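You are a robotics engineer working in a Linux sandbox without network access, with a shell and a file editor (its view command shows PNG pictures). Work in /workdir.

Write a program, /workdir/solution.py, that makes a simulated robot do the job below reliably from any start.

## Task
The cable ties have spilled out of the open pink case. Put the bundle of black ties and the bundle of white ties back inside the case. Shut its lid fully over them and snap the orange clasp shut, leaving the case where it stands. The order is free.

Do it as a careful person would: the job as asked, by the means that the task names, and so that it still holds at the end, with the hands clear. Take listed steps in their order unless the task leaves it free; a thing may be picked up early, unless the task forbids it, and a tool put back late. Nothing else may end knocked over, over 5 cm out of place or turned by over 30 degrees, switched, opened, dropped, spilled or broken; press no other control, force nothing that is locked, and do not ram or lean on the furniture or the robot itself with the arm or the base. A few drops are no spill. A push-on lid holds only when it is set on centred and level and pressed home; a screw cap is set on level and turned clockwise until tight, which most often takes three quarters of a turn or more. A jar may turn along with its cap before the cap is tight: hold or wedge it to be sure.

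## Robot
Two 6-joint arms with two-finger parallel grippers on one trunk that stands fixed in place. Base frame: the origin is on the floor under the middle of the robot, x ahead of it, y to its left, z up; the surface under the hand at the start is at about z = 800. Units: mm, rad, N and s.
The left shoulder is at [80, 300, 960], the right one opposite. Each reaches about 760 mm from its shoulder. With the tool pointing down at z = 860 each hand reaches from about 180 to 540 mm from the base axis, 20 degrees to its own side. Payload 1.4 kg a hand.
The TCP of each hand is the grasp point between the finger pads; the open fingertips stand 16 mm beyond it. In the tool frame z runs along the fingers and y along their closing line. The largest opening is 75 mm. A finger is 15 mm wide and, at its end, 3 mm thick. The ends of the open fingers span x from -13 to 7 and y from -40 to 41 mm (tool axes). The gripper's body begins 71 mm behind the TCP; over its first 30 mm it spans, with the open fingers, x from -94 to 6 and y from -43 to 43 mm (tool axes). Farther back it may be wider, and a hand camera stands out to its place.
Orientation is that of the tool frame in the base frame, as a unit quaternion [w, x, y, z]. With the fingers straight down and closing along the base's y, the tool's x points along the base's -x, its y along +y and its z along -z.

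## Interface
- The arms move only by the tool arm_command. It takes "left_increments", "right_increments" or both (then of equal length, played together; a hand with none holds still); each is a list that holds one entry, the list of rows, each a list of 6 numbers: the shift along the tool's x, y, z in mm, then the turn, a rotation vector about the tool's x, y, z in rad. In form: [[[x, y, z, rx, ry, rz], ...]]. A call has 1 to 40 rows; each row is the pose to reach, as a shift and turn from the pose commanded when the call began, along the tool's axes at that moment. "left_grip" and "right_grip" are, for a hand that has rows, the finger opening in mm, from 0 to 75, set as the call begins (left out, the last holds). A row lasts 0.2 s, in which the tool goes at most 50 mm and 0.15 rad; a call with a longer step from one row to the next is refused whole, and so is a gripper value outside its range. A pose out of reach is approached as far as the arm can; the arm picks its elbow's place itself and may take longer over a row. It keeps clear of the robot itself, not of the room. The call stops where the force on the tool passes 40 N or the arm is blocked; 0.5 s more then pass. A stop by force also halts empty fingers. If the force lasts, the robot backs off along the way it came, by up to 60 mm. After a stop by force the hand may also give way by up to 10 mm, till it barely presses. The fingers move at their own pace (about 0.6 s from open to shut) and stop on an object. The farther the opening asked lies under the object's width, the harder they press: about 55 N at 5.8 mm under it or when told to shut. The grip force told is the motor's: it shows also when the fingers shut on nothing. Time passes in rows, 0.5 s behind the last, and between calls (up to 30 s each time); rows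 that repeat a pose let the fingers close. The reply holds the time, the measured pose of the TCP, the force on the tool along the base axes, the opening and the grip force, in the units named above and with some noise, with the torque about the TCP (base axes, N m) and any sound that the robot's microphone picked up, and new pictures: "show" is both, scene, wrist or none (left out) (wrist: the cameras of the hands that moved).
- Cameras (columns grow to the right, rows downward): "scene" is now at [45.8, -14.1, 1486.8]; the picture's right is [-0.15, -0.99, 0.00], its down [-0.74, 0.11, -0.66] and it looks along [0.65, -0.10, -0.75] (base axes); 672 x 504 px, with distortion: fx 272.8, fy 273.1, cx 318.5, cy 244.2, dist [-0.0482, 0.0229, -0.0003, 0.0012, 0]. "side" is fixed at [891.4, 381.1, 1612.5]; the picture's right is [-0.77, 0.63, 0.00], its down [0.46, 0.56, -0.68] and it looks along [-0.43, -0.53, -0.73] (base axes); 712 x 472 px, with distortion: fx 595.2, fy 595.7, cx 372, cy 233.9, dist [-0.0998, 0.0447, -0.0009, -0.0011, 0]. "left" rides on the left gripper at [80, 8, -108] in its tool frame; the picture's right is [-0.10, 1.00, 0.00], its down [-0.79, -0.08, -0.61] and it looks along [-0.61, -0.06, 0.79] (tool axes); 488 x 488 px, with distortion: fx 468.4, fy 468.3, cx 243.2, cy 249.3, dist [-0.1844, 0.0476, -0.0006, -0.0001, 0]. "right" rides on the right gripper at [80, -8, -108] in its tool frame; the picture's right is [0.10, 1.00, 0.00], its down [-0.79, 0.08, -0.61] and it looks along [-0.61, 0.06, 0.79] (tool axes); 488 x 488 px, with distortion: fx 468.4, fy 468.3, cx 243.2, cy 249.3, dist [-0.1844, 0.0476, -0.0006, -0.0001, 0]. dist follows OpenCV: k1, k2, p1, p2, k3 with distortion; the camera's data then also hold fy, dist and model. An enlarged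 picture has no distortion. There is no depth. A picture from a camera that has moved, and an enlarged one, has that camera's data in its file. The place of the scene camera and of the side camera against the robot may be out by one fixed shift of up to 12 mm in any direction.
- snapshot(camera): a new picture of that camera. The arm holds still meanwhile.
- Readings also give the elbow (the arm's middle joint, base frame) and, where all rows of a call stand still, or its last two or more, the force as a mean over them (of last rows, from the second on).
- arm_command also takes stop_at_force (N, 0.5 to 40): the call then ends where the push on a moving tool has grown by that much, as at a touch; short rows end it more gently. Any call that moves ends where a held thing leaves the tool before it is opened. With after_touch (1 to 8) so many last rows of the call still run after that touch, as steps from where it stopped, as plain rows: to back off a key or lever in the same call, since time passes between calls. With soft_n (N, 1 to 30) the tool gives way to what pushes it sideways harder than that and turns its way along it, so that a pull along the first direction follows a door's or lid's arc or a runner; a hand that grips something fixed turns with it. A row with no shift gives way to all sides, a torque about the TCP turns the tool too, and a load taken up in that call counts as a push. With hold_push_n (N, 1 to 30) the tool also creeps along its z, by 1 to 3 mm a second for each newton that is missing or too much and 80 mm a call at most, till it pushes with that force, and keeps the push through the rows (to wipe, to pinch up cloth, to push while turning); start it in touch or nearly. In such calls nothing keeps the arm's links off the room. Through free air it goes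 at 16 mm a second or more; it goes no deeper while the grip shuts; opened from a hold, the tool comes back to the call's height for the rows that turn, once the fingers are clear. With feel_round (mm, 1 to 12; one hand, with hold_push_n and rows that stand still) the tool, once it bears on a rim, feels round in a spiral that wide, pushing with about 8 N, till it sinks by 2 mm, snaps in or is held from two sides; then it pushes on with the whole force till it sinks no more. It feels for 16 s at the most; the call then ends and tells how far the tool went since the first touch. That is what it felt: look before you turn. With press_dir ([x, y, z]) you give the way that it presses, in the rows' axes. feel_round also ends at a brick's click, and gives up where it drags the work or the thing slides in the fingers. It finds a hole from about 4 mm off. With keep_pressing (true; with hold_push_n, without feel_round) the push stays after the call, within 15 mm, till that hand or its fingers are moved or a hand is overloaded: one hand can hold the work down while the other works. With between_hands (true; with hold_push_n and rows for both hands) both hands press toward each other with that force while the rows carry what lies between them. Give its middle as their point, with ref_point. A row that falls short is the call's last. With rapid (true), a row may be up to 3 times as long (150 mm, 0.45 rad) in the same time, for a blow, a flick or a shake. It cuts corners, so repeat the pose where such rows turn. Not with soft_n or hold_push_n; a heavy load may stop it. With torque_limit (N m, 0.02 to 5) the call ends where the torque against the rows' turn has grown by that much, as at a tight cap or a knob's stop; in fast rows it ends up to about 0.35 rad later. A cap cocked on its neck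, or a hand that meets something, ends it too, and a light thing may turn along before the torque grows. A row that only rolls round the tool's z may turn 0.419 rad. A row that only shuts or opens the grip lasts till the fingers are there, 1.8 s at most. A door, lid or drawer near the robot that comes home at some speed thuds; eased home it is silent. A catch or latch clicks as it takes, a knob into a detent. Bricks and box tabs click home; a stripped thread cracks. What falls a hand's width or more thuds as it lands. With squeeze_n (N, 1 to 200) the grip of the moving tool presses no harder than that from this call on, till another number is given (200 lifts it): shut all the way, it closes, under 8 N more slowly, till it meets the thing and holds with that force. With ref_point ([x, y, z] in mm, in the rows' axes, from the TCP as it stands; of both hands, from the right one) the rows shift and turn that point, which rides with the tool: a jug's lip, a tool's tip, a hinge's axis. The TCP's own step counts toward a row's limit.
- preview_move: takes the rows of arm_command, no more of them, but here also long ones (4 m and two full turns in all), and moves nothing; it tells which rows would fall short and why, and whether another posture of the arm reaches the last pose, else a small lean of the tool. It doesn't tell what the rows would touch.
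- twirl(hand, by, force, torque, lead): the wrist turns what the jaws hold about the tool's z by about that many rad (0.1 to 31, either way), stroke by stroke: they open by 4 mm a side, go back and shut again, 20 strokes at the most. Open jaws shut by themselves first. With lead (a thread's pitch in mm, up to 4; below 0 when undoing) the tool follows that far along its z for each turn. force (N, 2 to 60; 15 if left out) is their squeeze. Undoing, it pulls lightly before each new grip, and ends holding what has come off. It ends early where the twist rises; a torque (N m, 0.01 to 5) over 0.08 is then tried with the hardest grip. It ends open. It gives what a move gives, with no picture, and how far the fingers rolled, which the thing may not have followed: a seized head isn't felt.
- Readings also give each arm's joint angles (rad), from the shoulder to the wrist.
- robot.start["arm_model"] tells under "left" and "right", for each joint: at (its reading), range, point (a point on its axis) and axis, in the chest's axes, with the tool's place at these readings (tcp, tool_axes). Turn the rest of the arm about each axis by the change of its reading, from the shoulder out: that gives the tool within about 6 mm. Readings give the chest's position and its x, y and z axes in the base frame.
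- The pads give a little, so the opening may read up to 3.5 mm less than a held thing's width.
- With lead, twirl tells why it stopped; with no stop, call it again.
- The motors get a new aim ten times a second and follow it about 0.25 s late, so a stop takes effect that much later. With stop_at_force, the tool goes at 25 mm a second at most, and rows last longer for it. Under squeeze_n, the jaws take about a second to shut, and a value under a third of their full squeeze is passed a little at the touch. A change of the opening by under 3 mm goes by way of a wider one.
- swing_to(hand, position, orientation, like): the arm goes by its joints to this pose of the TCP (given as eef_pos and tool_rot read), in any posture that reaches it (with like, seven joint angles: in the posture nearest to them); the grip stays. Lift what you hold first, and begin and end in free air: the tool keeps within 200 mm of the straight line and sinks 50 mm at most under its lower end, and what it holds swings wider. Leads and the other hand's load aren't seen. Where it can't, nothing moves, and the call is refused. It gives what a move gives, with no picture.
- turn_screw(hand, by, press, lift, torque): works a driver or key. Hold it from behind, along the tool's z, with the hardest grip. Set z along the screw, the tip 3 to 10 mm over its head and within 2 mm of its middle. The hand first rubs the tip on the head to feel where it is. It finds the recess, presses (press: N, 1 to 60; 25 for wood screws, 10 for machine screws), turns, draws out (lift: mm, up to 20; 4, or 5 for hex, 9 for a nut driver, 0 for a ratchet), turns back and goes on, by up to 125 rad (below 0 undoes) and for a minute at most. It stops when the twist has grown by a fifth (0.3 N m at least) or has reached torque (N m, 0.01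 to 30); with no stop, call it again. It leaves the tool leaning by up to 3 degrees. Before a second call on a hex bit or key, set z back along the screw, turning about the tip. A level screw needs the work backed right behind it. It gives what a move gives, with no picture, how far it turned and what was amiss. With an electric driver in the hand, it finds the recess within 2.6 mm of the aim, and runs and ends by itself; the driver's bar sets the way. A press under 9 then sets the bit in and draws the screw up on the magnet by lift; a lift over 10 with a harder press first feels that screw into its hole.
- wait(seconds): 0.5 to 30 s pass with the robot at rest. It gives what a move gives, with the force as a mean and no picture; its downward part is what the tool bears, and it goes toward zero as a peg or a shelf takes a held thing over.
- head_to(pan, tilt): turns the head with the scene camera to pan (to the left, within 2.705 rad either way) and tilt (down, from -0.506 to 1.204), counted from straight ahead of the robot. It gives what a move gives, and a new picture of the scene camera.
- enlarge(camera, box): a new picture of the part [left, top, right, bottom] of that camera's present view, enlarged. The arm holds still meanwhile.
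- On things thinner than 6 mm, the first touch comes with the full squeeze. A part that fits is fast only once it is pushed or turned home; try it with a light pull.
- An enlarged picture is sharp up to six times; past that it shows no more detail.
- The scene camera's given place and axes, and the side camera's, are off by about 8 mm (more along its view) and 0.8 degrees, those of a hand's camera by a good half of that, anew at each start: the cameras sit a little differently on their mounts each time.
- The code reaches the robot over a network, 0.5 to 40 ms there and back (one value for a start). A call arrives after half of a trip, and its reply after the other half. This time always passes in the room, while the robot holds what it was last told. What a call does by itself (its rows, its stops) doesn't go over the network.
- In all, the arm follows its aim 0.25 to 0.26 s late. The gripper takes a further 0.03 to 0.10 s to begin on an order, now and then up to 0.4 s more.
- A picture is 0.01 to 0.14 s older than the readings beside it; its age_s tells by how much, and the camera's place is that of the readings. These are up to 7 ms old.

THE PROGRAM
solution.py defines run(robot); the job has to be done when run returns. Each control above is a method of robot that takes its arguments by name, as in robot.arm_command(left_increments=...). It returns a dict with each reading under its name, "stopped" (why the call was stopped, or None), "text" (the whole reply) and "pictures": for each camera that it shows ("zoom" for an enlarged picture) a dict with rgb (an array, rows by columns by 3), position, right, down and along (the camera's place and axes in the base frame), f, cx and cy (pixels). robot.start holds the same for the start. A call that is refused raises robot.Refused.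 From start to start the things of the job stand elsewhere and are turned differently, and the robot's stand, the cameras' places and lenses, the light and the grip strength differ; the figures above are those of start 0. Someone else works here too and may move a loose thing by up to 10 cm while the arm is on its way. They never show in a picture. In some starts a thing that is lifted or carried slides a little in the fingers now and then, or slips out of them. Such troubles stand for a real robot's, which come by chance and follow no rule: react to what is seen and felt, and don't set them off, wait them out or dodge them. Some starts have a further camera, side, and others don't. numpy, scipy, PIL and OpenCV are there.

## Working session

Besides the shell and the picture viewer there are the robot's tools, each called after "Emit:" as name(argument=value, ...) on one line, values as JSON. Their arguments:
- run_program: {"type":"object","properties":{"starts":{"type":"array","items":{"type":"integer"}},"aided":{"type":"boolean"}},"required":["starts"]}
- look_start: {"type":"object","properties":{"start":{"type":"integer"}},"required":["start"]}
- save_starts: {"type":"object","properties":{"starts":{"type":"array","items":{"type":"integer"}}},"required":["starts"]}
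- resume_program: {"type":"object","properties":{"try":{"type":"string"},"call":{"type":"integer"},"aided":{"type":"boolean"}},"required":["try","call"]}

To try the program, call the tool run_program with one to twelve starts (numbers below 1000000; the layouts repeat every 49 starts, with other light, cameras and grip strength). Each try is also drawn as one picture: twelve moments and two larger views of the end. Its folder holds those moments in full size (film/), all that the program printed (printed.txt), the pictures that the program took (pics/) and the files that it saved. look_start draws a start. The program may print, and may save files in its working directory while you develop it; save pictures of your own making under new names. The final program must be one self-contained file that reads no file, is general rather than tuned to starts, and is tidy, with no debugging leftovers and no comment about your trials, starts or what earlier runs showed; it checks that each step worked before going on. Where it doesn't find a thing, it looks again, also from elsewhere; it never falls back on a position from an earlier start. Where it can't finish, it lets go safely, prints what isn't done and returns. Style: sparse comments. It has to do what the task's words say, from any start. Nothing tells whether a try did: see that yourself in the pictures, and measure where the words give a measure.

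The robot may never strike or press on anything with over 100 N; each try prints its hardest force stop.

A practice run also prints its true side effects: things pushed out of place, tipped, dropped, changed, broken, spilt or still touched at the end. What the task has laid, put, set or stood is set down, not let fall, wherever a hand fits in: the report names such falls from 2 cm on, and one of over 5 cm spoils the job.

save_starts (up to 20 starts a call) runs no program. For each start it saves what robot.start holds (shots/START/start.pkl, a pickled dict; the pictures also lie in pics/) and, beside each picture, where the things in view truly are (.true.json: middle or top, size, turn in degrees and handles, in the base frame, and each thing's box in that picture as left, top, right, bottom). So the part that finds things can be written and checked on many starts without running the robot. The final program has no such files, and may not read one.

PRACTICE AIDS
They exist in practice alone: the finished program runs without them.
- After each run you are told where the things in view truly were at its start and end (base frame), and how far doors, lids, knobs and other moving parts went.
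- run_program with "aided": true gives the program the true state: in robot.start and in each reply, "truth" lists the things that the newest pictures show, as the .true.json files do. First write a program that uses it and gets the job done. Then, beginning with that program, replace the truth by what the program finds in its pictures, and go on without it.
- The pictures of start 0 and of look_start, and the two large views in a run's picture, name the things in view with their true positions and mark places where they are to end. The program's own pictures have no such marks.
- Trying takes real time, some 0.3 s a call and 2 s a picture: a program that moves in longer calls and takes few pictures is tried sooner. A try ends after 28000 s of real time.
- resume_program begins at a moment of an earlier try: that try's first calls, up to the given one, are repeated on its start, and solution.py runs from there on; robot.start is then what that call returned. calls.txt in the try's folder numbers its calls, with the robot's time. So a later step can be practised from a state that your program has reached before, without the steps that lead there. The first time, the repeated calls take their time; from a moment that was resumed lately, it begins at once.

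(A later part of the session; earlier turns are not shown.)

```bash
cd /workdir && cat world.py plan.py
```

```text
import cv2
import numpy as np
from scipy import ndimage
from vision import *

# Balls (x, y, z, radius) in tool axes; a finger's y counts outward from its pad.
FINGER_BALLS = np.array([(x, r, z, r) for z, r, xs in (
    (14.5, 1.5, (-2, 6)), (7, 2.5, (-8, -1, 5)), (-3, 3.5, (-16, -6, 4)), (-15, 4.5, (-25, -11, 3)),
    (-30, 6, (-38, -18, 2)), (-48, 8, (-58, -30, 0)), (-63, 9, (-85, -58, -30, -2))) for x in xs])
BODY_BALLS = np.array([(x, y, -86, 17) for x in (-80, -44, -8) for y in (-28, 0, 28)]
                      + [(-44, 0, z, 34) for z in (-115, -140, -166)] + [(20, 0, -112, 9), (50, 0, -112, 9)])
FINGERS = 2 * len(FINGER_BALLS)


def hand_balls(side, gap):
    fingers = [(FINGER_BALLS + [0, gap / 2, 0, 0]) * [1, s, 1, 1] for s in (-1, 1)]
    return np.concatenate([*fingers, BODY_BALLS, [(85, 8 if side == 'left' else -8, -113, 16)]])


def arm_balls(arm, q, gap, held=None):
    """Middles and radii of balls that cover the hand, the arm's links and what is held, with a margin."""
    p, R, joints = arm.model.forward(q)
    hand = hand_balls(arm.side, gap)
    links = np.array([(0, 0.5, 0.5), (0, 1, 0), (0.25, 0.75, 0), (0.5, 0.5, 0), (1, 0, 0)]) @ joints
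    middles = [p[..., None, :] + hand[:, :3] @ R.swapaxes(-1, -2), links]
    radii = [hand[:, 3] + 0.04 * (16 - hand[:, 2]), [48] * 5]
    if held is not None:
        middles.append(p[..., None, :] + held @ R.swapaxes(-1, -2))
        radii.append([4] * held.shape[-2])
    return np.concatenate(middles, -2), np.concatenate(radii)


def box_distance(v, low, high):
    d = np.maximum(np.subtract(low, v), v - high)
    return np.sqrt((np.maximum(d, 0) ** 2).sum(-1)) + np.minimum(d.max(-1), 0)


def disc(radius):
    return cv2.getStructuringElement(cv2.MORPH_ELLIPSE, (2 * radius + 1,) * 2)


class Room:
    """Distances to whatever else stands on the table, bounded by its outline in a picture from above."""
    CELL, CORNER, SHAPE = 7.0, np.array([140.0, -700.0, TABLE]), (120, 200, 56)

    def __init__(self, view):
        ground = self.CORNER + self.CELL * np.moveaxis(np.indices((*self.SHAPE[:2], 1)), 0, -1)[:, :, 0]
        levels = self.CELL * np.arange(self.SHAPE[2])

        def below(mask):
            return (sample(mask, view.pixels(ground)) > 0.5).astype(np.uint8)

        def opened(mask, radius):
            return cv2.morphologyEx(mask, cv2.MORPH_OPEN, disc(radius))

        blue = opened(below(view.blue), 2)
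        table = np.maximum.accumulate(cv2.fillConvexPoly(blue, cv2.convexHull(cv2.findNonZero(blue)), 1), axis=0)
        taken = below(~view.blue & (view.hidden == 0)) & cv2.dilate(cv2.erode(table, disc(1)), np.ones((1, 61), np.uint8))
        pale = cv2.morphologyEx(below(~view.blue & ~view.warm & (view.light > 1.2)), cv2.MORPH_CLOSE, disc(2))
        solid = opened(taken & ~cv2.dilate(opened(pale, 4), disc(3)), 1)
        for ring in cv2.findContours(solid, cv2.RETR_EXTERNAL, cv2.CHAIN_APPROX_SIMPLE)[0]:
            solid |= cv2.fillConvexPoly(np.zeros_like(solid), cv2.convexHull(ring), 1) & below(view.hidden)
        depth = self.CELL * cv2.distanceTransform(solid, cv2.DIST_L2, 5)
        cap = np.minimum(5 * cv2.dilate(depth, disc(6)), 165 + np.maximum(depth - 60, 0))
        self.height = 12.0 * taken
        columns = view.pixels(ground[solid > 0][:, None] + levels[:, None] * UP)
        hull = sample(cv2.morphologyEx((~view.blue).astype(np.uint8), cv2.MORPH_CLOSE, disc(3)), columns) > 0.5
        self.height[solid > 0] = np.minimum(cap[solid > 0], self.CELL * np.logical_and.accumulate(hull, 1).sum(1))
        self.build(depth)

    def build(self, depth):
        levels = self.CELL * np.arange(self.SHAPE[2])
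        empty = levels >= self.height[..., None]
        self.field = self.CELL * (ndimage.distance_transform_edt(empty) - 0.5)
        self.field[~empty] = -np.minimum(depth[..., None], self.height[..., None] - levels)[~empty]

    def distance(self, v):
        return ndimage.map_coordinates(self.field, np.moveaxis((v - self.CORNER) / self.CELL, -1, 0), order=1, mode='nearest')


def case_distances(case, v, lid=None, clasp=None):
    """Distances from the case's body, its lid and its clasp; the angles may be arrays."""
    v = case.local(v)
    body = np.maximum(box_distance(v, (-95, -55, 0), (95, 55, 36)), -box_distance(v, (-92, -52, -99), (92, 52, 999)))

    def undo(centre, i, angle):
        d, c, s = v - centre, np.cos(angle), np.sin(angle)
        turned = d.copy()
        turned[..., i], turned[..., 2] = c * d[..., i] - s * d[..., 2], s * d[..., i] + c * d[..., 2]
        return turned + centre

    on_lid = undo(Case.HINGE, 1, case.lid if lid is None else lid)
    on_clasp = undo(Case.PIVOT, 0, case.clasp if clasp is None else clasp)
    return (body, np.min([box_distance(on_lid, b.min(0), b.max(0)) for b in Case.LID], 0),
            np.min([box_distance(on_clasp, b.min(0), b.max(0)) for b in Case.CLASP[2:]], 0))


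class World:
    def __init__(self, room, case):
        self.room, self.case, self.bundles = room, case, {}

    def crowding(self, arm, q, gap, held=None, touch=None, skip=None, **angles):
        """By how many mm the arm comes too near anything. held: points that ride with the tool; touch: the part of
        the case that the fingers may meet; skip: the bundle that does not count."""
        held = arm.held if held is None else held
        balls, radii = arm_balls(arm, q, gap, held)
        finger = np.arange(len(radii)) < FINGERS
        low = finger | (np.arange(len(radii)) >= len(radii) - (0 if held is None else held.shape[-2]))
        near = np.minimum(self.room.distance(balls), balls[..., 2] - TABLE + 12 * low)
        for name, d in zip(('body', 'lid', 'clasp'), case_distances(self.case, balls, **angles)):
            near = np.minimum(near, d + 12 * finger * (name == touch))
        for colour, b in self.bundles.items():
            if colour != skip:
                near = np.minimum(near, box_distance((balls - b.p) @ rot([0, 0, b.yaw]), (-70, -11, -6), (70, 11, 6)) + 5)
        return (radii - near).max(-1)

    def shortfall(self, arm, p, R, gap, **options):
        """For each path of poses, the worst lack of clearance or reach in mm; below zero there is room to spare."""
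        q, room = arm.model.inverse(p, R)
        lack = -200 * room.min(-1)
        near = lack < 60
        options = {k: v[near] if isinstance(v, np.ndarray) and len(v) == len(near) else v for k, v in options.items()}
        lack[~near] += 60
        lack[near] = np.maximum(lack[near], 0) + np.maximum(self.crowding(arm, q[near], gap, **options).max(-1), np.minimum(lack[near], 0))
        return lack


def strain(lack):
    return 0.4 * np.maximum(lack + 8, 0) + 3 * np.maximum(lack, 0)


def search(spans, cost, first=2000, rounds=5, seed=None):
    """The cheapest point found in a box, by random trials that gather round the best ones."""
    rng = np.random.default_rng(0)
    low, high = np.array(spans, float).T
    x = rng.uniform(low, high, (first, len(low)))
    if seed is not None:
        x[0] = seed
    c = cost(x)
    for k in range(rounds):
        best = np.argsort(c)[:max(4, 32 >> k)]
        step = rng.normal(size=(400, len(low))) * (rng.random((400, len(low))) < 0.5) * (high - low) * 0.15 * 0.65 ** k
        trial = np.clip(x[rng.choice(best, 400)] + step, low, high)
        x, c = np.r_[x[best], trial], np.r_[c[best], cost(trial)]
    return x[c.argmin()], c.min()
import numpy as np
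from world import *

TIP = np.array([2.3, 0.0, 16.0])
LENS, GAZE = np.array([80.0, 0.0, -108.0]), unit([-0.61, 0, 0.79])
BUNDLE_POINTS = np.array([(s, t * (2 + abs(s) / 9), 0) for s in (-66, -33, 0, 33, 66) for t in (-1, 1)])
PICK_GAP, DROP_GAP, CLASP_GAP = 44, 30, 42
MIDWAY = np.array([430.0, 0.0, TABLE + 6])


def turn(axis, angle):
    return rot(np.multiply.outer(angle, np.eye(3)[axis]))


def apply(R, v):
    return (R @ np.asarray(v, float)[..., None])[..., 0]


def flipped(R):
    return np.swapaxes(R, -1, -2)


def along(p, way, distances):
    return p[..., None, :] + np.array(distances)[:, None] * way[..., None, :]


def backward(R):
    return unit(UP - R[..., 2])


def aimed(arm, p, tilt, swing, roll):
    """Tool axes tilted away from the arm's shoulder, swung to the side and rolled."""
    d = p - arm.model.base
    return turn(2, np.arctan2(d[..., 1], d[..., 0])) @ turn(1, -tilt) @ turn(0, swing) @ DOWN_TOOL @ turn(2, roll)


def apart(R, other):
    return np.arccos(np.clip(((R * other).sum((-1, -2)) - 1) / 2, -1, 1))


def plan_look(world, arm, points, hint=None, distance=240, margin=0):
    """A pose from which the hand's camera has the points in open view, turned much like hint."""
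    middle = points.mean(0)
    hint = aimed(arm, middle, 0.3, 0, 0) if hint is None else hint

    def pose(x):
        R = aimed(arm, middle, *x.T[:3])
        return middle - apply(R, LENS + x[:, 3:4] * unit(GAZE + np.c_[x[:, 4:], 0 * x[:, 0]])), R

    def cost(x):
        p, R = pose(x)
        lens = (p + R @ LENS)[:, None, None]
        body, lid, _ = case_distances(world.case, points[:, None] + np.linspace(0.06, 0.7, 14)[:, None] * (lens - points[:, None]))
        blocked = (np.minimum(body + 4, lid).min(-1) < 5).mean(-1)
        return (strain(world.shortfall(arm, p[:, None], R[:, None], arm.gap) + 12 + margin) + 40 * blocked
                + 6 * apart(R, hint) + np.abs(x[:, 3:] - [distance, 0, 0]) @ [0.04, 14, 14] + 6 * np.maximum((R @ GAZE)[:, 2] + 0.75, 0))

    x, c = search([(-0.4, 1.1), (-0.7, 0.7), (-1.9, 1.9), (185, 420), (-0.3, 0.15), (-0.25, 0.25)], cost, 700, 3)
    return [v[0] for v in pose(x[None])], c


def plan_way(world, arm, goal, gap):
    """Joint vectors that lead round everything to goal."""
    share = np.linspace(0, 1, 9)[:, None]
    usual = max(world.crowding(arm, np.array([arm.aim, goal]), gap).max() + 1, -14)

    def cost(via):
        q = np.concatenate([arm.aim + share[1:] * (via[:, None] - arm.aim), goal + share[1:-1] * (via[:, None] - goal)], 1)
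        detour = np.linalg.norm(via - arm.aim, axis=1) + np.linalg.norm(via - goal, axis=1)
        return np.maximum(world.crowding(arm, q, gap) - usual, 0).sum(1) + 8 * detour + 4 * np.abs(via - halfway).sum(1)

    halfway = (arm.aim + goal) / 2
    if world.crowding(arm, np.linspace(arm.aim, goal, 25), gap).max() <= usual:
        return [goal]
    reach = np.array([0.6, 0.9, 0.8, 0.8, 0.4, 0.8])
    spans = np.c_[np.maximum(halfway - reach, arm.model.low + 0.1), np.minimum(halfway + reach, arm.model.high - 0.1)]
    spans[2, 0] = max(spans[2, 0], 0.3)
    return [search(spans, cost, 400, 3)[0], goal]


GRASPS = [(-50, 50), (-0.95, 0.95), (-0.25, 0.25), (-0.45, 0.45), (0, 1)]
LAYS = [(-14, 14), (-32, 32), (0, 20), (-0.3, 0.3), (-0.15, 0.15), (-0.95, 0.95), (0, 1)]


def grasp(bundle, x):
    """Tool pose on a bundle, and the bundle's middle and axes in the tool once it is gripped."""
    offset, tilt, lean, skew, flip = x.T
    A = turn(2, bundle.yaw + skew)
    R = A @ turn(0, lean) @ turn(1, tilt) @ turn(2, np.pi * (flip > 0.5)) @ DOWN_TOOL
    spot = bundle.p + offset[..., None] * bundle.axis
    corner = 5.4 * np.abs(R[..., 2, 0]) + PICK_GAP / 2 * np.abs(R[..., 2, 1])
    p = spot + (corner - 5)[..., None] * UP - R @ TIP
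    return p, R, apply(flipped(R), spot - offset[..., None] * A[..., 0] - p), flipped(R) @ A


def grasp_cost(world, arm, colour, x):
    p, R, middle, axes = grasp(world.bundles[colour], x)
    lack = world.shortfall(arm, along(p, backward(R), [0, 25, 60]), R[:, None], PICK_GAP, skip=colour)
    return strain(lack) + np.abs(x[:, :4]) @ [0.06, 3, 16, 8], middle, axes


def lay(frame, middle, axes, x):
    """Tool pose that holds a bundle just over the floor of the case, or of another such frame."""
    ahead, across, height, yaw, pitch, roll, flip = x.T
    R = turn(2, frame.yaw + yaw + np.pi * (flip > 0.5)) @ turn(1, pitch) @ turn(0, roll) @ flipped(axes)
    rise = 10.5 + height + 12 * np.abs(np.sin(roll)) + 66 * np.abs(pitch)
    return frame.world(np.stack([ahead, across, rise], -1)) - apply(R, middle), R


def lay_cost(world, arm, colour, frame, middle, axes, x):
    p, R = lay(frame, middle, axes, x)
    held = np.broadcast_to((middle[..., None, :] + BUNDLE_POINTS @ flipped(axes))[..., None, :, :], (len(x), 1, 10, 3))
    lack = world.shortfall(arm, along(p, UP, [0, 22, 55]), R[:, None], DROP_GAP, held=held, skip=colour)
    return strain(lack) + np.abs(x[:, :6]) @ [0.15, 0, 0.4, 4, 25, 4] + 0.12 * np.abs(np.abs(x[:, 1]) - 21)


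def plan_carry(world, arm, colour, frame, seed=None):
    def cost(x):
        c, middle, axes = grasp_cost(world, arm, colour, x[:, :5])
        return c + lay_cost(world, arm, colour, frame, middle, axes, x[:, 5:])

    return search(GRASPS + LAYS, cost, 2000 if seed is None else 200, 5 if seed is None else 3, seed)


def drag(arm, bundle, x):
    """Poses that hook the closed fingers over a bundle and draw it along, and the bundle's places on the way."""
    offset, heading, length, tilt, swing, roll = x.T
    spot = bundle.p + offset[..., None] * bundle.axis
    home = (MIDWAY - bundle.p)[:2]
    heading = heading + np.arctan2(home[1], home[0])
    way = turn(2, heading)[..., 0]
    steps = length[..., None] * np.array([0, 0.33, 0.67, 1])
    # The dragged point leads and the rest swings in behind it like a trailer.
    angle = wrap(bundle.yaw + np.pi * (offset < 0) - heading)[..., None]
    angles = 2 * np.arctan(np.tan(angle / 2) * np.exp(-steps * (np.abs(offset) / (offset ** 2 + 50 ** 2))[..., None]))
    A = turn(2, heading[..., None] + angles)
    spots = spot[..., None, :] + steps[..., None] * way[..., None, :]
    middles = spots - np.abs(offset)[..., None, None] * A[..., 0]
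    R = aimed(arm, bundle.p, tilt, swing, roll)
    low = 5.4 * np.abs(R[..., 2, 0]) + 2.7 * np.abs(R[..., 2, 1])
    lead = 8 + 10 * np.clip(-dot(R[..., 2], way) / -R[..., 2, 2], 0, 1.4)
    tips = spots - lead[..., None, None] * way[..., None, :] + (low - 4)[..., None, None] * UP
    start = tips[..., :1, :] - 6 * way[..., None, :]
    tips = np.concatenate([start + 50 * backward(R)[..., None, :], start, tips[..., 1:, :]], -2)
    return tips - (R @ TIP)[..., None, :], R, middles[..., None, :] + BUNDLE_POINTS @ flipped(A), angles


def plan_drag(world, arm, colour):
    def cost(x):
        p, R, points, angles = drag(arm, world.bundles[colour], x)
        lack = world.shortfall(arm, p, R[:, None], 0, skip=colour)
        rub = np.minimum(world.room.distance(points[:, 1:]), np.min(case_distances(world.case, points[:, 1:]), 0)).min((1, 2))
        slip = np.maximum(0.75 - np.abs(np.sin(angles)).min(1), 0)
        left = np.linalg.norm(points[:, -1].mean(1) - MIDWAY, axis=1)
        return strain(lack) + 0.8 * np.maximum(10 - rub, 0) + 25 * slip + 0.1 * left + np.abs(x[:, [0, 3, 4]]) @ [0.03, 4, 3]

    return search([(-55, 55), (-1.2, 1.2), (40, 190), (0, 1.05), (-0.6, 0.6), (-1.9, 1.9)], cost)


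def lid_sweep(arm, case, x):
    """Poses that come down behind the lid and carry it shut with the closed fingers, and the lid's angles."""
    ahead, depth, tilt, tilt_end, swing, roll = x.T[..., None]
    share = np.r_[1, 1, np.linspace(1, 0, 10)]
    angles = case.lid * share
    R = aimed(arm, case.p, tilt_end + (tilt - tilt_end) * share, swing, roll)
    axes = case.R @ turn(0, -angles)
    out, face = -axes[..., 1], axes[..., 2]
    # Fingers that reach over the lid's edge bear on that edge, not with their tips on its face.
    over = dot(R[..., 2], face)
    hook = (np.arctan2(over, -dot(R[..., 2], out)) * (over > 0))[..., None]
    off = out * np.sin(hook) + face * np.cos(hook)
    edge = case.world(Case.HINGE) + 114.5 * out + 8.6 * face + ahead[..., None] * case.R[:, 0]
    tips = edge + depth[..., None] * (face * np.sin(hook) - out * np.cos(hook)) + (4 - 5 * np.sin(hook) ** 2) * off
    tips[..., :2, :] += 28 * off[..., :2, :]
    tips[..., 0, :] += 45 * backward(R[..., 0, :, :])
    return tips - R @ TIP, R, angles


def plan_lid(world, arm):
    def cost(x):
        p, R, angles = lid_sweep(arm, world.case, x)
        lack = np.maximum(world.shortfall(arm, p[:, :2], R[:, :2], 0),
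                          world.shortfall(arm, p[:, 2::3], R[:, 2::3], 0, touch='lid', lid=angles[2::3, None]))
        return strain(lack) + np.abs(x - [0, 24, 0.1, 0.1, 0, 0]) @ [0, 0.2, 5, 4, 4, 1] + 0.15 * np.abs(np.abs(x[:, 0]) - 45)

    return search([(-80, 80), (10, 35), (-0.4, 1.2), (-0.4, 1.1), (-0.8, 0.8), (-1.9, 1.9)], cost)


PAD = TIP - [0, 0, 3]
HOLD = np.array([104.5, 0.0, 44.5])


def clasp_pinch(case, x, end):
    """Poses that take the clasp's end by its sides and carry it up round its pivot, and the clasp's angles."""
    tilt, follow, skew, lean, flip = x.T[..., None]
    angles = np.r_[case.clasp, np.linspace(case.clasp, end, 7)]
    R = (turn(2, case.yaw + skew) @ turn(0, lean) @ turn(1, -tilt - follow * (case.clasp - angles))
         @ turn(2, np.pi * (flip > 0.5)) @ DOWN_TOOL)
    p = np.array([case.on_clasp(HOLD, a) for a in angles]) - R @ PAD
    p[..., 0, :] += 35 * backward(R[..., 0, :, :])
    return p, R, angles


def plan_pinch(world, arm, end):
    def cost(x):
        p, R, angles = clasp_pinch(world.case, x, end)
        lack = np.maximum(world.shortfall(arm, p[:, :2], R[:, :2], CLASP_GAP),
                          world.shortfall(arm, p[:, 3::2], R[:, 3::2], 26, touch='clasp', clasp=angles[3::2, None]) - 4)
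        return strain(lack) + np.abs(x[:, :4] - [0.1, 0.5, 0, 0]) @ [1, 3, 10, 8]

    return search([(-1.1, 1.1), (0, 0.6), (-0.45, 0.45), (-0.45, 0.45), (0, 1)], cost, 1200)
```

```bash
cd /workdir && cat task.py exp6.py spy.py build.py off.py
```

```text
import numpy as np
from plan import *
from arm import *

COLOURS = ('black', 'white')
PARKED = np.array([-0.6, -0.3, 1.7, 1.3, np.pi / 2, 0])
CUBE = block((-1, 1), (-1, 1), (-1, 1))


class Stuck(Exception):
    pass


def bundle_solid(b):
    return b.p + block((-75, 75), (-16, 16), (-6, 6)) @ turn(2, b.yaw).T


class Job:
    def __init__(self, robot):
        self.robot = robot
        self.arms = [Arm(robot, 'right'), Arm(robot, 'left')]
        self.world, self.sight, self.stowed = World(None, None), None, set()

    def travel(self, arm, p, R, grip=None):
        for other in self.arms:
            if other is not arm:
                self.park(other)
        q, room = arm.model.inverse(p, R)
        return room > -0.06 and arm.follow(plan_way(self.world, arm, q, max(arm.gap, grip or 0)), grip=grip)

    def park(self, arm):
        if np.abs(arm.aim - PARKED).max() > 0.01:
            arm.follow(plan_way(self.world, arm, PARKED, arm.gap))

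    def cheapest(self, plan, *args):
        """The arm whose plan costs least; one that has not been used yet has to be clearly better."""
        best = None
        for arm in sorted(self.arms, key=lambda a: -a.looks):
            if best is None or best[2] > 9:
                x, cost = plan(self.world, arm, *args)
                if best is None or cost + 4 < best[2]:
                    best = arm, x, cost
        log(plan.__name__, best[0].side, best[1] if plan is not plan_look else '', round(best[2], 1))
        return best

    def survey(self):
        """With both arms out of the way, finds the case, the bundles and the obstacles in the head camera."""
        for arm in self.arms:
            self.park(arm)
        for pan in (-0.05, 0.3, -0.4):
            wide = View(self.robot.head_to(pan=pan, tilt=0.95)['pictures']['scene'])
            corners = wide.pixels(block((230, 860), (-340, 330), (TABLE,)) @ turn(2, pan + 0.05).T)
            box = np.r_[np.maximum(corners.min(0), 0), np.minimum(corners.max(0), wide.size - 1)].astype(int)
            raw = View(self.robot.enlarge(camera='scene', box=box.tolist())['pictures']['zoom'])
            known = self.sight is not None and pan == -0.05
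            fit = self.find_case(raw.moved(*self.sight) if known else raw, (0, 0) if known else (0.012, 9))
            if fit:
                break
        else:
            raise Stuck('the case was not found')
        sight = fit.view.R @ raw.R.T, fit.view.p - raw.p
        self.sight = self.sight or sight
        world, view, wide = self.world, fit.view, wide.moved(*sight)
        world.case = fit.case
        for colour in set(COLOURS) - self.stowed:
            world.bundles.pop(colour, None)
            b = find_bundle(view, colour, np.array([540.0, 0.0]), 330, allowed=lambda g: (g[..., 0] > 230))
            log('survey', colour, b.p, round(b.score, 2))
            if b.score > 0.55:
                world.bundles[colour] = b
        wide.hide(world.case.pink() + world.case.orange() + [bundle_solid(b) for b in world.bundles.values()], 7)
        world.room = Room(wide)

    def find_case(self, view, camera):
        last = self.world.case
        if last:
            fit = Fit(view, last, camera, (20, 0.1, 0.15, 0.3), (15, 5, 1.2))
            if fit.good and fit.share > 0.75:
                return fit
        lids = [Case.LID_OPEN] + ([0.0, 0.9] if last else [])
        fits = [Fit(view, guess, camera, (30, 0.3, 0.2, 0.3), (15, 5, 1.2)) for guess in guess_cases(view, lids)[:3]]
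        return max((f for f in fits if f.good), key=lambda f: f.length * f.share, default=None)

    def picture(self, arm):
        """The hand camera's view as read, and as the arm's model places it with the hand's own parts left out."""
        raw = View(self.robot.snapshot(camera=arm.side)['pictures'][arm.side])
        if arm.looks < 2:
            arm.learn_mount(raw)
        view = arm.placed(raw, arm.errors)
        balls, radii = arm_balls(arm, arm.q, arm.gap)
        view.hide(np.split((balls[:FINGERS, None] + CUBE * radii[:FINGERS, None, None] * 0.6).reshape(-1, 3), 2), 5)
        return raw, view

    def look_at_case(self, arm, points, hint=None, distance=270, slack=8):
        """Finds the case anew with the hand's camera, which also calibrates that arm. Gives the view, or None."""
        pose, _ = plan_look(self.world, arm, self.world.case.world(points), hint, distance, 0 if arm.looks else 25)
        if not self.travel(arm, *pose, grip=75 if arm.looks < 2 else None):
            return None
        raw, view = self.picture(arm)
        fit = Fit(view, self.world.case, (0.06, 15), (0, 0, 0.1, 0.3))
        case = arm.learn_case(raw, fit, slack) if fit.good else None
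        log('look case', fit.length, round(fit.share, 2), case and (case.p - self.world.case.p).round(1), np.degrees([fit.case.lid, fit.case.clasp]).round(1))
        if case is None:
            return None
        self.world.case = case
        placed = arm.placed(raw, arm.errors)
        placed.hidden = view.hidden
        return placed

    def calibrate(self, arm):
        for roll in (0, 0.9, -0.9, 0.4):
            if arm.looks < 2:
                hint = aimed(arm, self.world.case.p, 0.4, 0, roll)
                if not self.look_at_case(arm, block((-70, 70), (-30, 30), (45,)), hint, 310, 1.5):
                    self.survey()
        if arm.looks < 2:
            raise Stuck('the hand camera does not find the case')

    def look_for(self, arm, colour, points, hint=None, distance=250):
        pose, _ = plan_look(self.world, arm, points, hint, distance)
        if not self.travel(arm, *pose, grip=75):
            return None
        view = self.picture(arm)[1]
        view.hide(self.world.case.pink())
        b = find_bundle(view, colour, points.mean(0), 120)
        log('look for', colour, (b.p - points.mean(0)).round(1), round(b.score, 2))
        return b if b.score > 0.5 else None

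    def confirm(self, arm, colour, hint):
        """Looks at the bundle from near by; True if it lies about where it was thought to."""
        self.calibrate(arm)
        old = self.world.bundles[colour]
        new = self.look_for(arm, colour, old.points(), hint)
        if new is None:
            del self.world.bundles[colour]
            return False
        self.world.bundles[colour] = new
        new.yaw = old.yaw + wrap(2 * (new.yaw - old.yaw)) / 2
        new.axis = turn(2, new.yaw)[:, 0]
        return np.linalg.norm(new.p - old.p) < 25 and abs(new.yaw - old.yaw) < 0.2

    def seek(self, colour):
        self.survey()
        around = self.world.case.world([(0, 150, 6), (0, -130, 6), (190, 0, 6), (-170, 0, 6)])
        for spot in [*around, *block((620, 400), (0, 200, -150), (TABLE + 6,))]:
            if colour in self.world.bundles:
                return
            points = spot + block((-40, 40), (-40, 40), (0,))
            arm, _, cost = self.cheapest(plan_look, points, None, 320)
            if cost < 60:
                self.calibrate(arm)
                found = self.look_for(arm, colour, points, None, 320)
                if found:
                    self.world.bundles[colour] = found
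        if colour not in self.world.bundles:
            raise Stuck(f'the {colour} bundle was not found')

    def draw_nearer(self, colour):
        arm, x, cost = self.cheapest(plan_drag, colour)
        if not self.confirm(arm, colour, drag(arm, self.world.bundles[colour], x)[1]):
            return
        p, R = drag(arm, self.world.bundles[colour], x)[:2]
        if self.travel(arm, p[0], R, grip=0) and arm.line(p[1], R, pace=10):
            arm.settle()
            arm.follow(arm.model.inverse(p[2:], R)[0], pace=8)
        arm.line(arm.pose()[0] + 50 * UP)
        self.survey()

    def carry(self, arm, colour, frame, x):
        """Picks the bundle up and lays it down in frame. True if it stayed in the fingers."""
        world = self.world
        x, cost = plan_carry(world, arm, colour, frame, x)
        p, R, middle, axes = grasp(world.bundles[colour], x[:5])
        above = p + 60 * backward(R)
        if not (self.travel(arm, above, R, grip=PICK_GAP) and arm.line(p, R, pace=10)):
            return False
        arm.settle()
        arm.grip(0, squeeze_n=200)
        log('gripped', arm.gap, (arm.pose()[0] - p).round(1))
        del world.bundles[colour]
        arm.line(above, R, pace=20)
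        arm.held = middle + BUNDLE_POINTS @ axes.T
        if frame is world.case and arm.gap > 4:
            R = lay(frame, middle, axes, x[5:])[1]
            if not self.look_at_case(arm, block((-70, 70), (-30, 30), (45,)), R):
                self.survey()
            frame = world.case
        if arm.gap > 4:
            y, cost = search(LAYS, lambda y: lay_cost(world, arm, colour, frame, middle, axes, y), 600, 4, x[5:])
            log('lay', y, cost)
            p, R = lay(frame, middle, axes, y)
            if self.travel(arm, p + 55 * UP, R) and arm.gap > 4 and arm.line(p, R, pace=10):
                arm.settle(2)
        held, arm.held = arm.gap > 4, None
        p, R = arm.pose(arm.aim)
        log('release', arm.gap)
        if held:
            axis = R @ axes[:, 0]
            world.bundles[colour] = Bundle(np.r_[(p + R @ middle)[:2], TABLE + 8], np.arctan2(axis[1], axis[0]))
            arm.grip(max(DROP_GAP, arm.gap + 12))
            arm.follow(arm.model.inverse(np.array([p - 14 * R[:, 2], p - 14 * R[:, 2] + 50 * UP]), R)[0], pace=15)
        return held

    def in_case(self, arm, colour):
        view = self.look_at_case(arm, block((-60, 60), (-25, 25), (12,)), arm.pose()[1], 290)
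        if view is None:
            return False
        case = self.world.case
        b = find_bundle(view, colour, case.p, 60, TABLE + 9)
        inside = (np.abs(case.local(b.points())[:, :2]) < [96, 54]).all()
        log('in case', colour, case.local(b.p).round(1), round(b.score, 2), inside)
        if b.score > 0.3 and inside:
            self.world.bundles[colour] = b
            return True
        return False

    def stow(self, colour):
        world = self.world
        for _ in range(8):
            if colour not in world.bundles:
                self.seek(colour)
            arm, x, cost = self.cheapest(plan_carry, colour, world.case)
            if cost > 26:
                self.draw_nearer(colour)
            elif self.confirm(arm, colour, grasp(world.bundles[colour], x[:5])[1]):
                if self.carry(arm, colour, world.case, x) and self.in_case(arm, colour):
                    self.stowed.add(colour)
                    return
                world.bundles.pop(colour, None)
        raise Stuck(f'the {colour} bundle is not in the case')

    def shut_lid(self):
        world = self.world
        world.bundles = {}
        for attempt in range(4):
            arm, x, cost = self.cheapest(plan_lid)
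            self.calibrate(arm)
            p, R, _ = lid_sweep(arm, world.case, x)
            if self.travel(arm, p[0], R[0], grip=0):
                q = arm.model.inverse(p, R)[0]
                arm.follow(q[1:2], pace=15) and arm.follow(q[2:-1], pace=7) and arm.follow(q[-1:], pace=3)
                arm.line(p[-1] - 4 * UP, pace=2)
                arm.line(arm.pose()[0] + 50 * UP)
            world.case.lid = 0.0
            self.survey()
            log('lid', np.degrees(world.case.lid))
            if world.case.lid < 0.04:
                return
        raise Stuck('the lid is not shut')

    def begin(self):
        for arm in self.arms:
            arm.line(arm.pose()[0] + 170 * UP)
            arm.follow([PARKED])
        self.survey()
SPY=[]
def log(*a): print('#%d'%SPY[0].n,*a)
def pinch(S,job,end,squeeze,lift=0,pull=0):
    w=job.world
    arm,x,cost=job.cheapest(plan_pinch,end)
    job.calibrate(arm)
    p,R,ang=clasp_pinch(w.case,x,end)
    job.look_at_case(arm,np.array([(60,-30,48),(60,30,48),(125,0,30)]),R[1],220)
    p,R,ang=clasp_pinch(w.case,x,end)
    job.travel(arm,p[0],R[0],grip=CLASP_GAP)
    arm.line(p[1],R[1],pace=8); arm.settle(1)
    arm.grip(0,squeeze_n=squeeze); arm.send([arm.aim+arm.lead]*4,show='both'); log('pinched',arm.gap,(arm.pose()[0]-p[1]).round(1),S.state())
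    for k in range(2,8):
        g=p[k]+(lift*UP-pull*w.case.R[:,0])*(k-1)/6
        arm.line(g,R[k],pace=4,show='scene')
        log('   ',np.degrees(ang[k]).round(),(arm.pose()[0]-p[k]).round(1),arm.gap,S.state())
    arm.settle(1); arm.send([arm.aim+arm.lead],show='both'); log('   settled',(arm.pose()[0]-p[k]).round(1),arm.gap,S.state())
    arm.grip(CLASP_GAP,squeeze_n=200)
    arm.line(p[-1]+40*UP,show='both'); log('off',S.state())
def run(robot):
    S=Spy(robot); SPY.append(S); job=Job(S)
    try:
        job.begin()
        for c in COLOURS: job.stow(c); log(S.state())
        job.shut_lid(); log(S.state())
        pinch(S,job,0.15,1.5,3,2)
    finally: S.save()
import pickle
np.set_printoptions(suppress=True,linewidth=200,precision=2)
class Spy:
    def __init__(s,robot):
        s.r=robot; s.start=robot.start; s.Refused=robot.Refused; s.T={}; s.n=0; s.log=[('start',{},robot.start)]; s.note(robot.start); s.T0=dict(s.T)
    def note(s,o):
        for t in o.get('truth',[]): s.T[t['name']]=t
    def __getattr__(s,name):
        def f(**kw):
            o=getattr(s.r,name)(**kw); s.n+=1; s.note(o); s.log.append((name,kw,o)); s.o=o
            extra={k:v for k,v in o.items() if ('sound' in k or 'heard' in k or 'reach' in k)}
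            if extra or o.get('stopped'): print('   #',s.n,o.get('stopped'),extra)
            return o
        return f
    def state(s):
        T=s.T; c=T['pink case']; c0=s.T0['pink case']
        return '#%d case d%s dyaw %s tilt %s lid %s clasp %s'%(s.n,np.array(c['centre'])-c0['centre'],c['yaw']-c0['yaw'],c['tilt'],T['pink case lid']['now'],T.get('orange case clasp',{}).get('now'))
    def save(s): pickle.dump(s.log,open('log.pkl','wb'))
def orient(az,tilt,roll,side=0):
    return rot([0,0,az])@rot([0,-tilt,0])@rot([side,0,0])@DOWN_TOOL@rot([0,0,roll])
def scene_case(S):
    v=View(S.start['pictures']['scene'])
    f=max([Fit(v,g,(0.012,9),(30,.3,.1,.1),(15,5,2)) for g in guess_cases(v,[Case.LID_OPEN])[:3]],key=lambda f:f.length*f.share)
    return f.case
def look(a,case,slack=1.5,loose=(0,0,.03,.05)):
    a.send([a.aim+a.lead],show='both'); v=View(a.reply['pictures'][a.side])
    if a.looks<2: a.learn_mount(v)
    f=Fit(a.placed(v,a.errors),case,(0.06,15),loose)
    c=a.learn_case(v,f,slack) if f.good else None
    print('look',f.length,round(f.share,2),c is not None and (c.p-case.p).round(1),np.degrees([f.case.lid,f.case.clasp]).round(1))
    return c or case
def calibrate(a,case,rolls=(0,.8)):
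    az=np.arctan2(*(case.p-a.model.base)[[1,0]])
    a.line(a.pose()[0]+[0,0,90])
    a.follow([a.model.inverse(a.model.base*[1,1,0]+[330,0,1050],orient(0,.5,0))[0]])
    for roll in rolls:
        R=orient(az,.5,roll)
        for dist in (150,170,200,230,260,300):
            p=case.p+[0,0,38]-R@np.array([-0.61,0,0.79])*dist*.6-R[:,2]*dist*.45
            low=min(p[2],(p+R@[80,0,-108])[2],(p+R@[0,40,16])[2],(p+R@[0,-40,16])[2])
            if low>975 and a.model.inverse(p,R)[1]>0.03: break
        else: continue
        a.follow([a.model.inverse(p,R)[0]],rest=1); case=look(a,case)
    return case
def tip_to(S,a,tip,R,label='',joint=False,settle=False,see=True,at=(2,0,16),**kw):
    p=tip-R@np.array(at,float)
    q,room=a.model.inverse(p,R)
    if room<-.05: print('UNREACH',label,room,q); return
    if see and not settle: kw['show']='scene'
    a.follow([q],**kw) if joint else a.line(p,R,**kw)
    if settle:
        a.settle()
        if see: a.send([a.aim+a.lead],show='scene')
    if see: print(label,'err',(a.pose()[0]-p).round(1),'F',a.reply[a.side+'_contact_force'],'gap',a.gap,S.state())
def shut(S,a,case):
    az=np.arctan2(*(case.p-a.model.base)[[1,0]])
    P=lambda ang,off=0,r=95:case.on_lid([0,58-r,44.6+off],np.radians(ang))
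    for t in (.2,.3,.4,.5,.6,.7,.8,.9):
        R=orient(az,t,0)
        if min(a.model.inverse(p-R@[2,0,16],R)[1] for p in (P(110,45)+[0,0,70],P(60),P(30),P(0),P(0,50)))>0: break
    tip_to(S,a,P(110,45)+[0,0,70],R,'above',joint=True,grip=0,see=False)
    tip_to(S,a,P(110,45),R,'behind',see=False,pace=15)
    path=[P(ang,6) for ang in(110,100,90,75,60,45,30,15,8,4,0)]
    a.follow(a.model.inverse(np.array(path)-R@[2,0,16],R)[0],pace=8)
    tip_to(S,a,P(0,0),R,'press',see=False,pace=2)
    tip_to(S,a,P(0,50),R,'off')
    return Case(case.p,case.yaw,0.0)
class Follow:
    def __init__(s,S,case): s.S=S; s.c=case; s.t=S.T['pink case']
    def __call__(s):
        t=s.S.T['pink case']; d=np.array(t['centre'])-s.t['centre']
        return Case(s.c.p+d,s.c.yaw+np.radians(t['yaw']-s.t['yaw']),np.radians(s.S.T['pink case lid']['now']),np.radians(s.S.T['orange case clasp']['now']))
import sys,re
mods=sys.argv[1:]
head=[];body=[]
for m in mods:
    L=open(m+'.py').read().split('\n'); keep=[]
    for l in L:
        if re.match(r'from \w+ import \*',l): continue
        if re.match(r'(import|from) ',l):
            if l not in head: head.append(l)
            continue
        keep.append(l)
    body.append('\n'.join(keep).strip('\n'))
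std=sorted(h for h in head if h.split()[1] in('copy','itertools','math','time','pickle','collections'))
rest=sorted((h for h in head if h not in std),key=lambda h:(h.startswith('from'),h))
doc=open('doc.txt').read() if 'task' in mods else ''
open('solution.py','w').write(doc+'\n'.join(std)+'\n\n'+'\n'.join(rest)+'\n\n'+'\n\n\n'.join(body)+'\n')
import t15,t17,pickle,os,time,sys
from plan import *
from t17 import LT,truth,Fake
from arm import Arm
np.set_printoptions(suppress=True,precision=2,linewidth=200)
def first(s): 
    c=[t['centre'] for f in __import__('glob').glob(f'shots/{s}/pics/*.true.json') for t in __import__('json').load(open(f))['things'] if t['name']=='wound stator']
    c=np.array(c); y=c[:,1].max(); row=c[c[:,1]>y-20]; k=row[:,2].argmin()
    pen=LT[s].get('green pen')
    y=min((-329,-379,-429),key=lambda v:abs(v-y))
    x=(row[:,0]-(row[:,2]-824)*44/37).min()
    return x,y
def world(s):
    st=pickle.load(open(f'shots/{s}/start.pkl','rb')); arms=[Arm(Fake(st),h) for h in('right','left')]
    case,B=truth(s); f=f'v/room{s}.pkl'
    if not os.path.exists(f):
        ref=Room(t17.setup(13)[1]); room=Room(t15.setup(s,LT[s])[1]); x,y=first(s)
        H=ref.height.copy(); H[:,65:]=0
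        H=np.roll(H,(round((x-420)/7),round((y+329)/7)),(0,1)); H[:,100:]=0
        k=65+round((y+329)/7); H[:,k:]=room.height[:,k:]; room.height=H
        room.build(7*cv2.distanceTransform((H>12).astype(np.uint8),cv2.DIST_L2,5)); room.field=room.field.astype(np.float32)
        pickle.dump(room,open(f,'wb'))
    w=World(pickle.load(open(f,'rb')),case); w.bundles=B
    return w,arms
ALL=[s for s in LT if s<49 or s==67]
if __name__=='__main__':
    for s in eval(sys.argv[1]):
        w,arms=world(s); out='%2d'%s
        for colour in w.bundles:
            t=time.time()
            res=[(*plan_stow(w,a,colour),a) for a in arms]; x,c,a=min(res,key=lambda r:r[1])
            l,e,m,ax=picking(w,a,colour,x[None,:5]); l2,e2=laying(w,a,colour,m,ax,x[None,5:])
            out+=' | %s %s cost %4.0f/%4.0f lack %3.0f %3.0f s %3.0f t %5.2f l %5.2f k %5.2f h %2.0f r %5.2f'%(colour[0],a.side[0],res[0][1],res[1][1],l[0],l2[0],*x[:4],x[7],x[10])
        print(out,'%.1fs'%(time.time()-t),flush=True)
```

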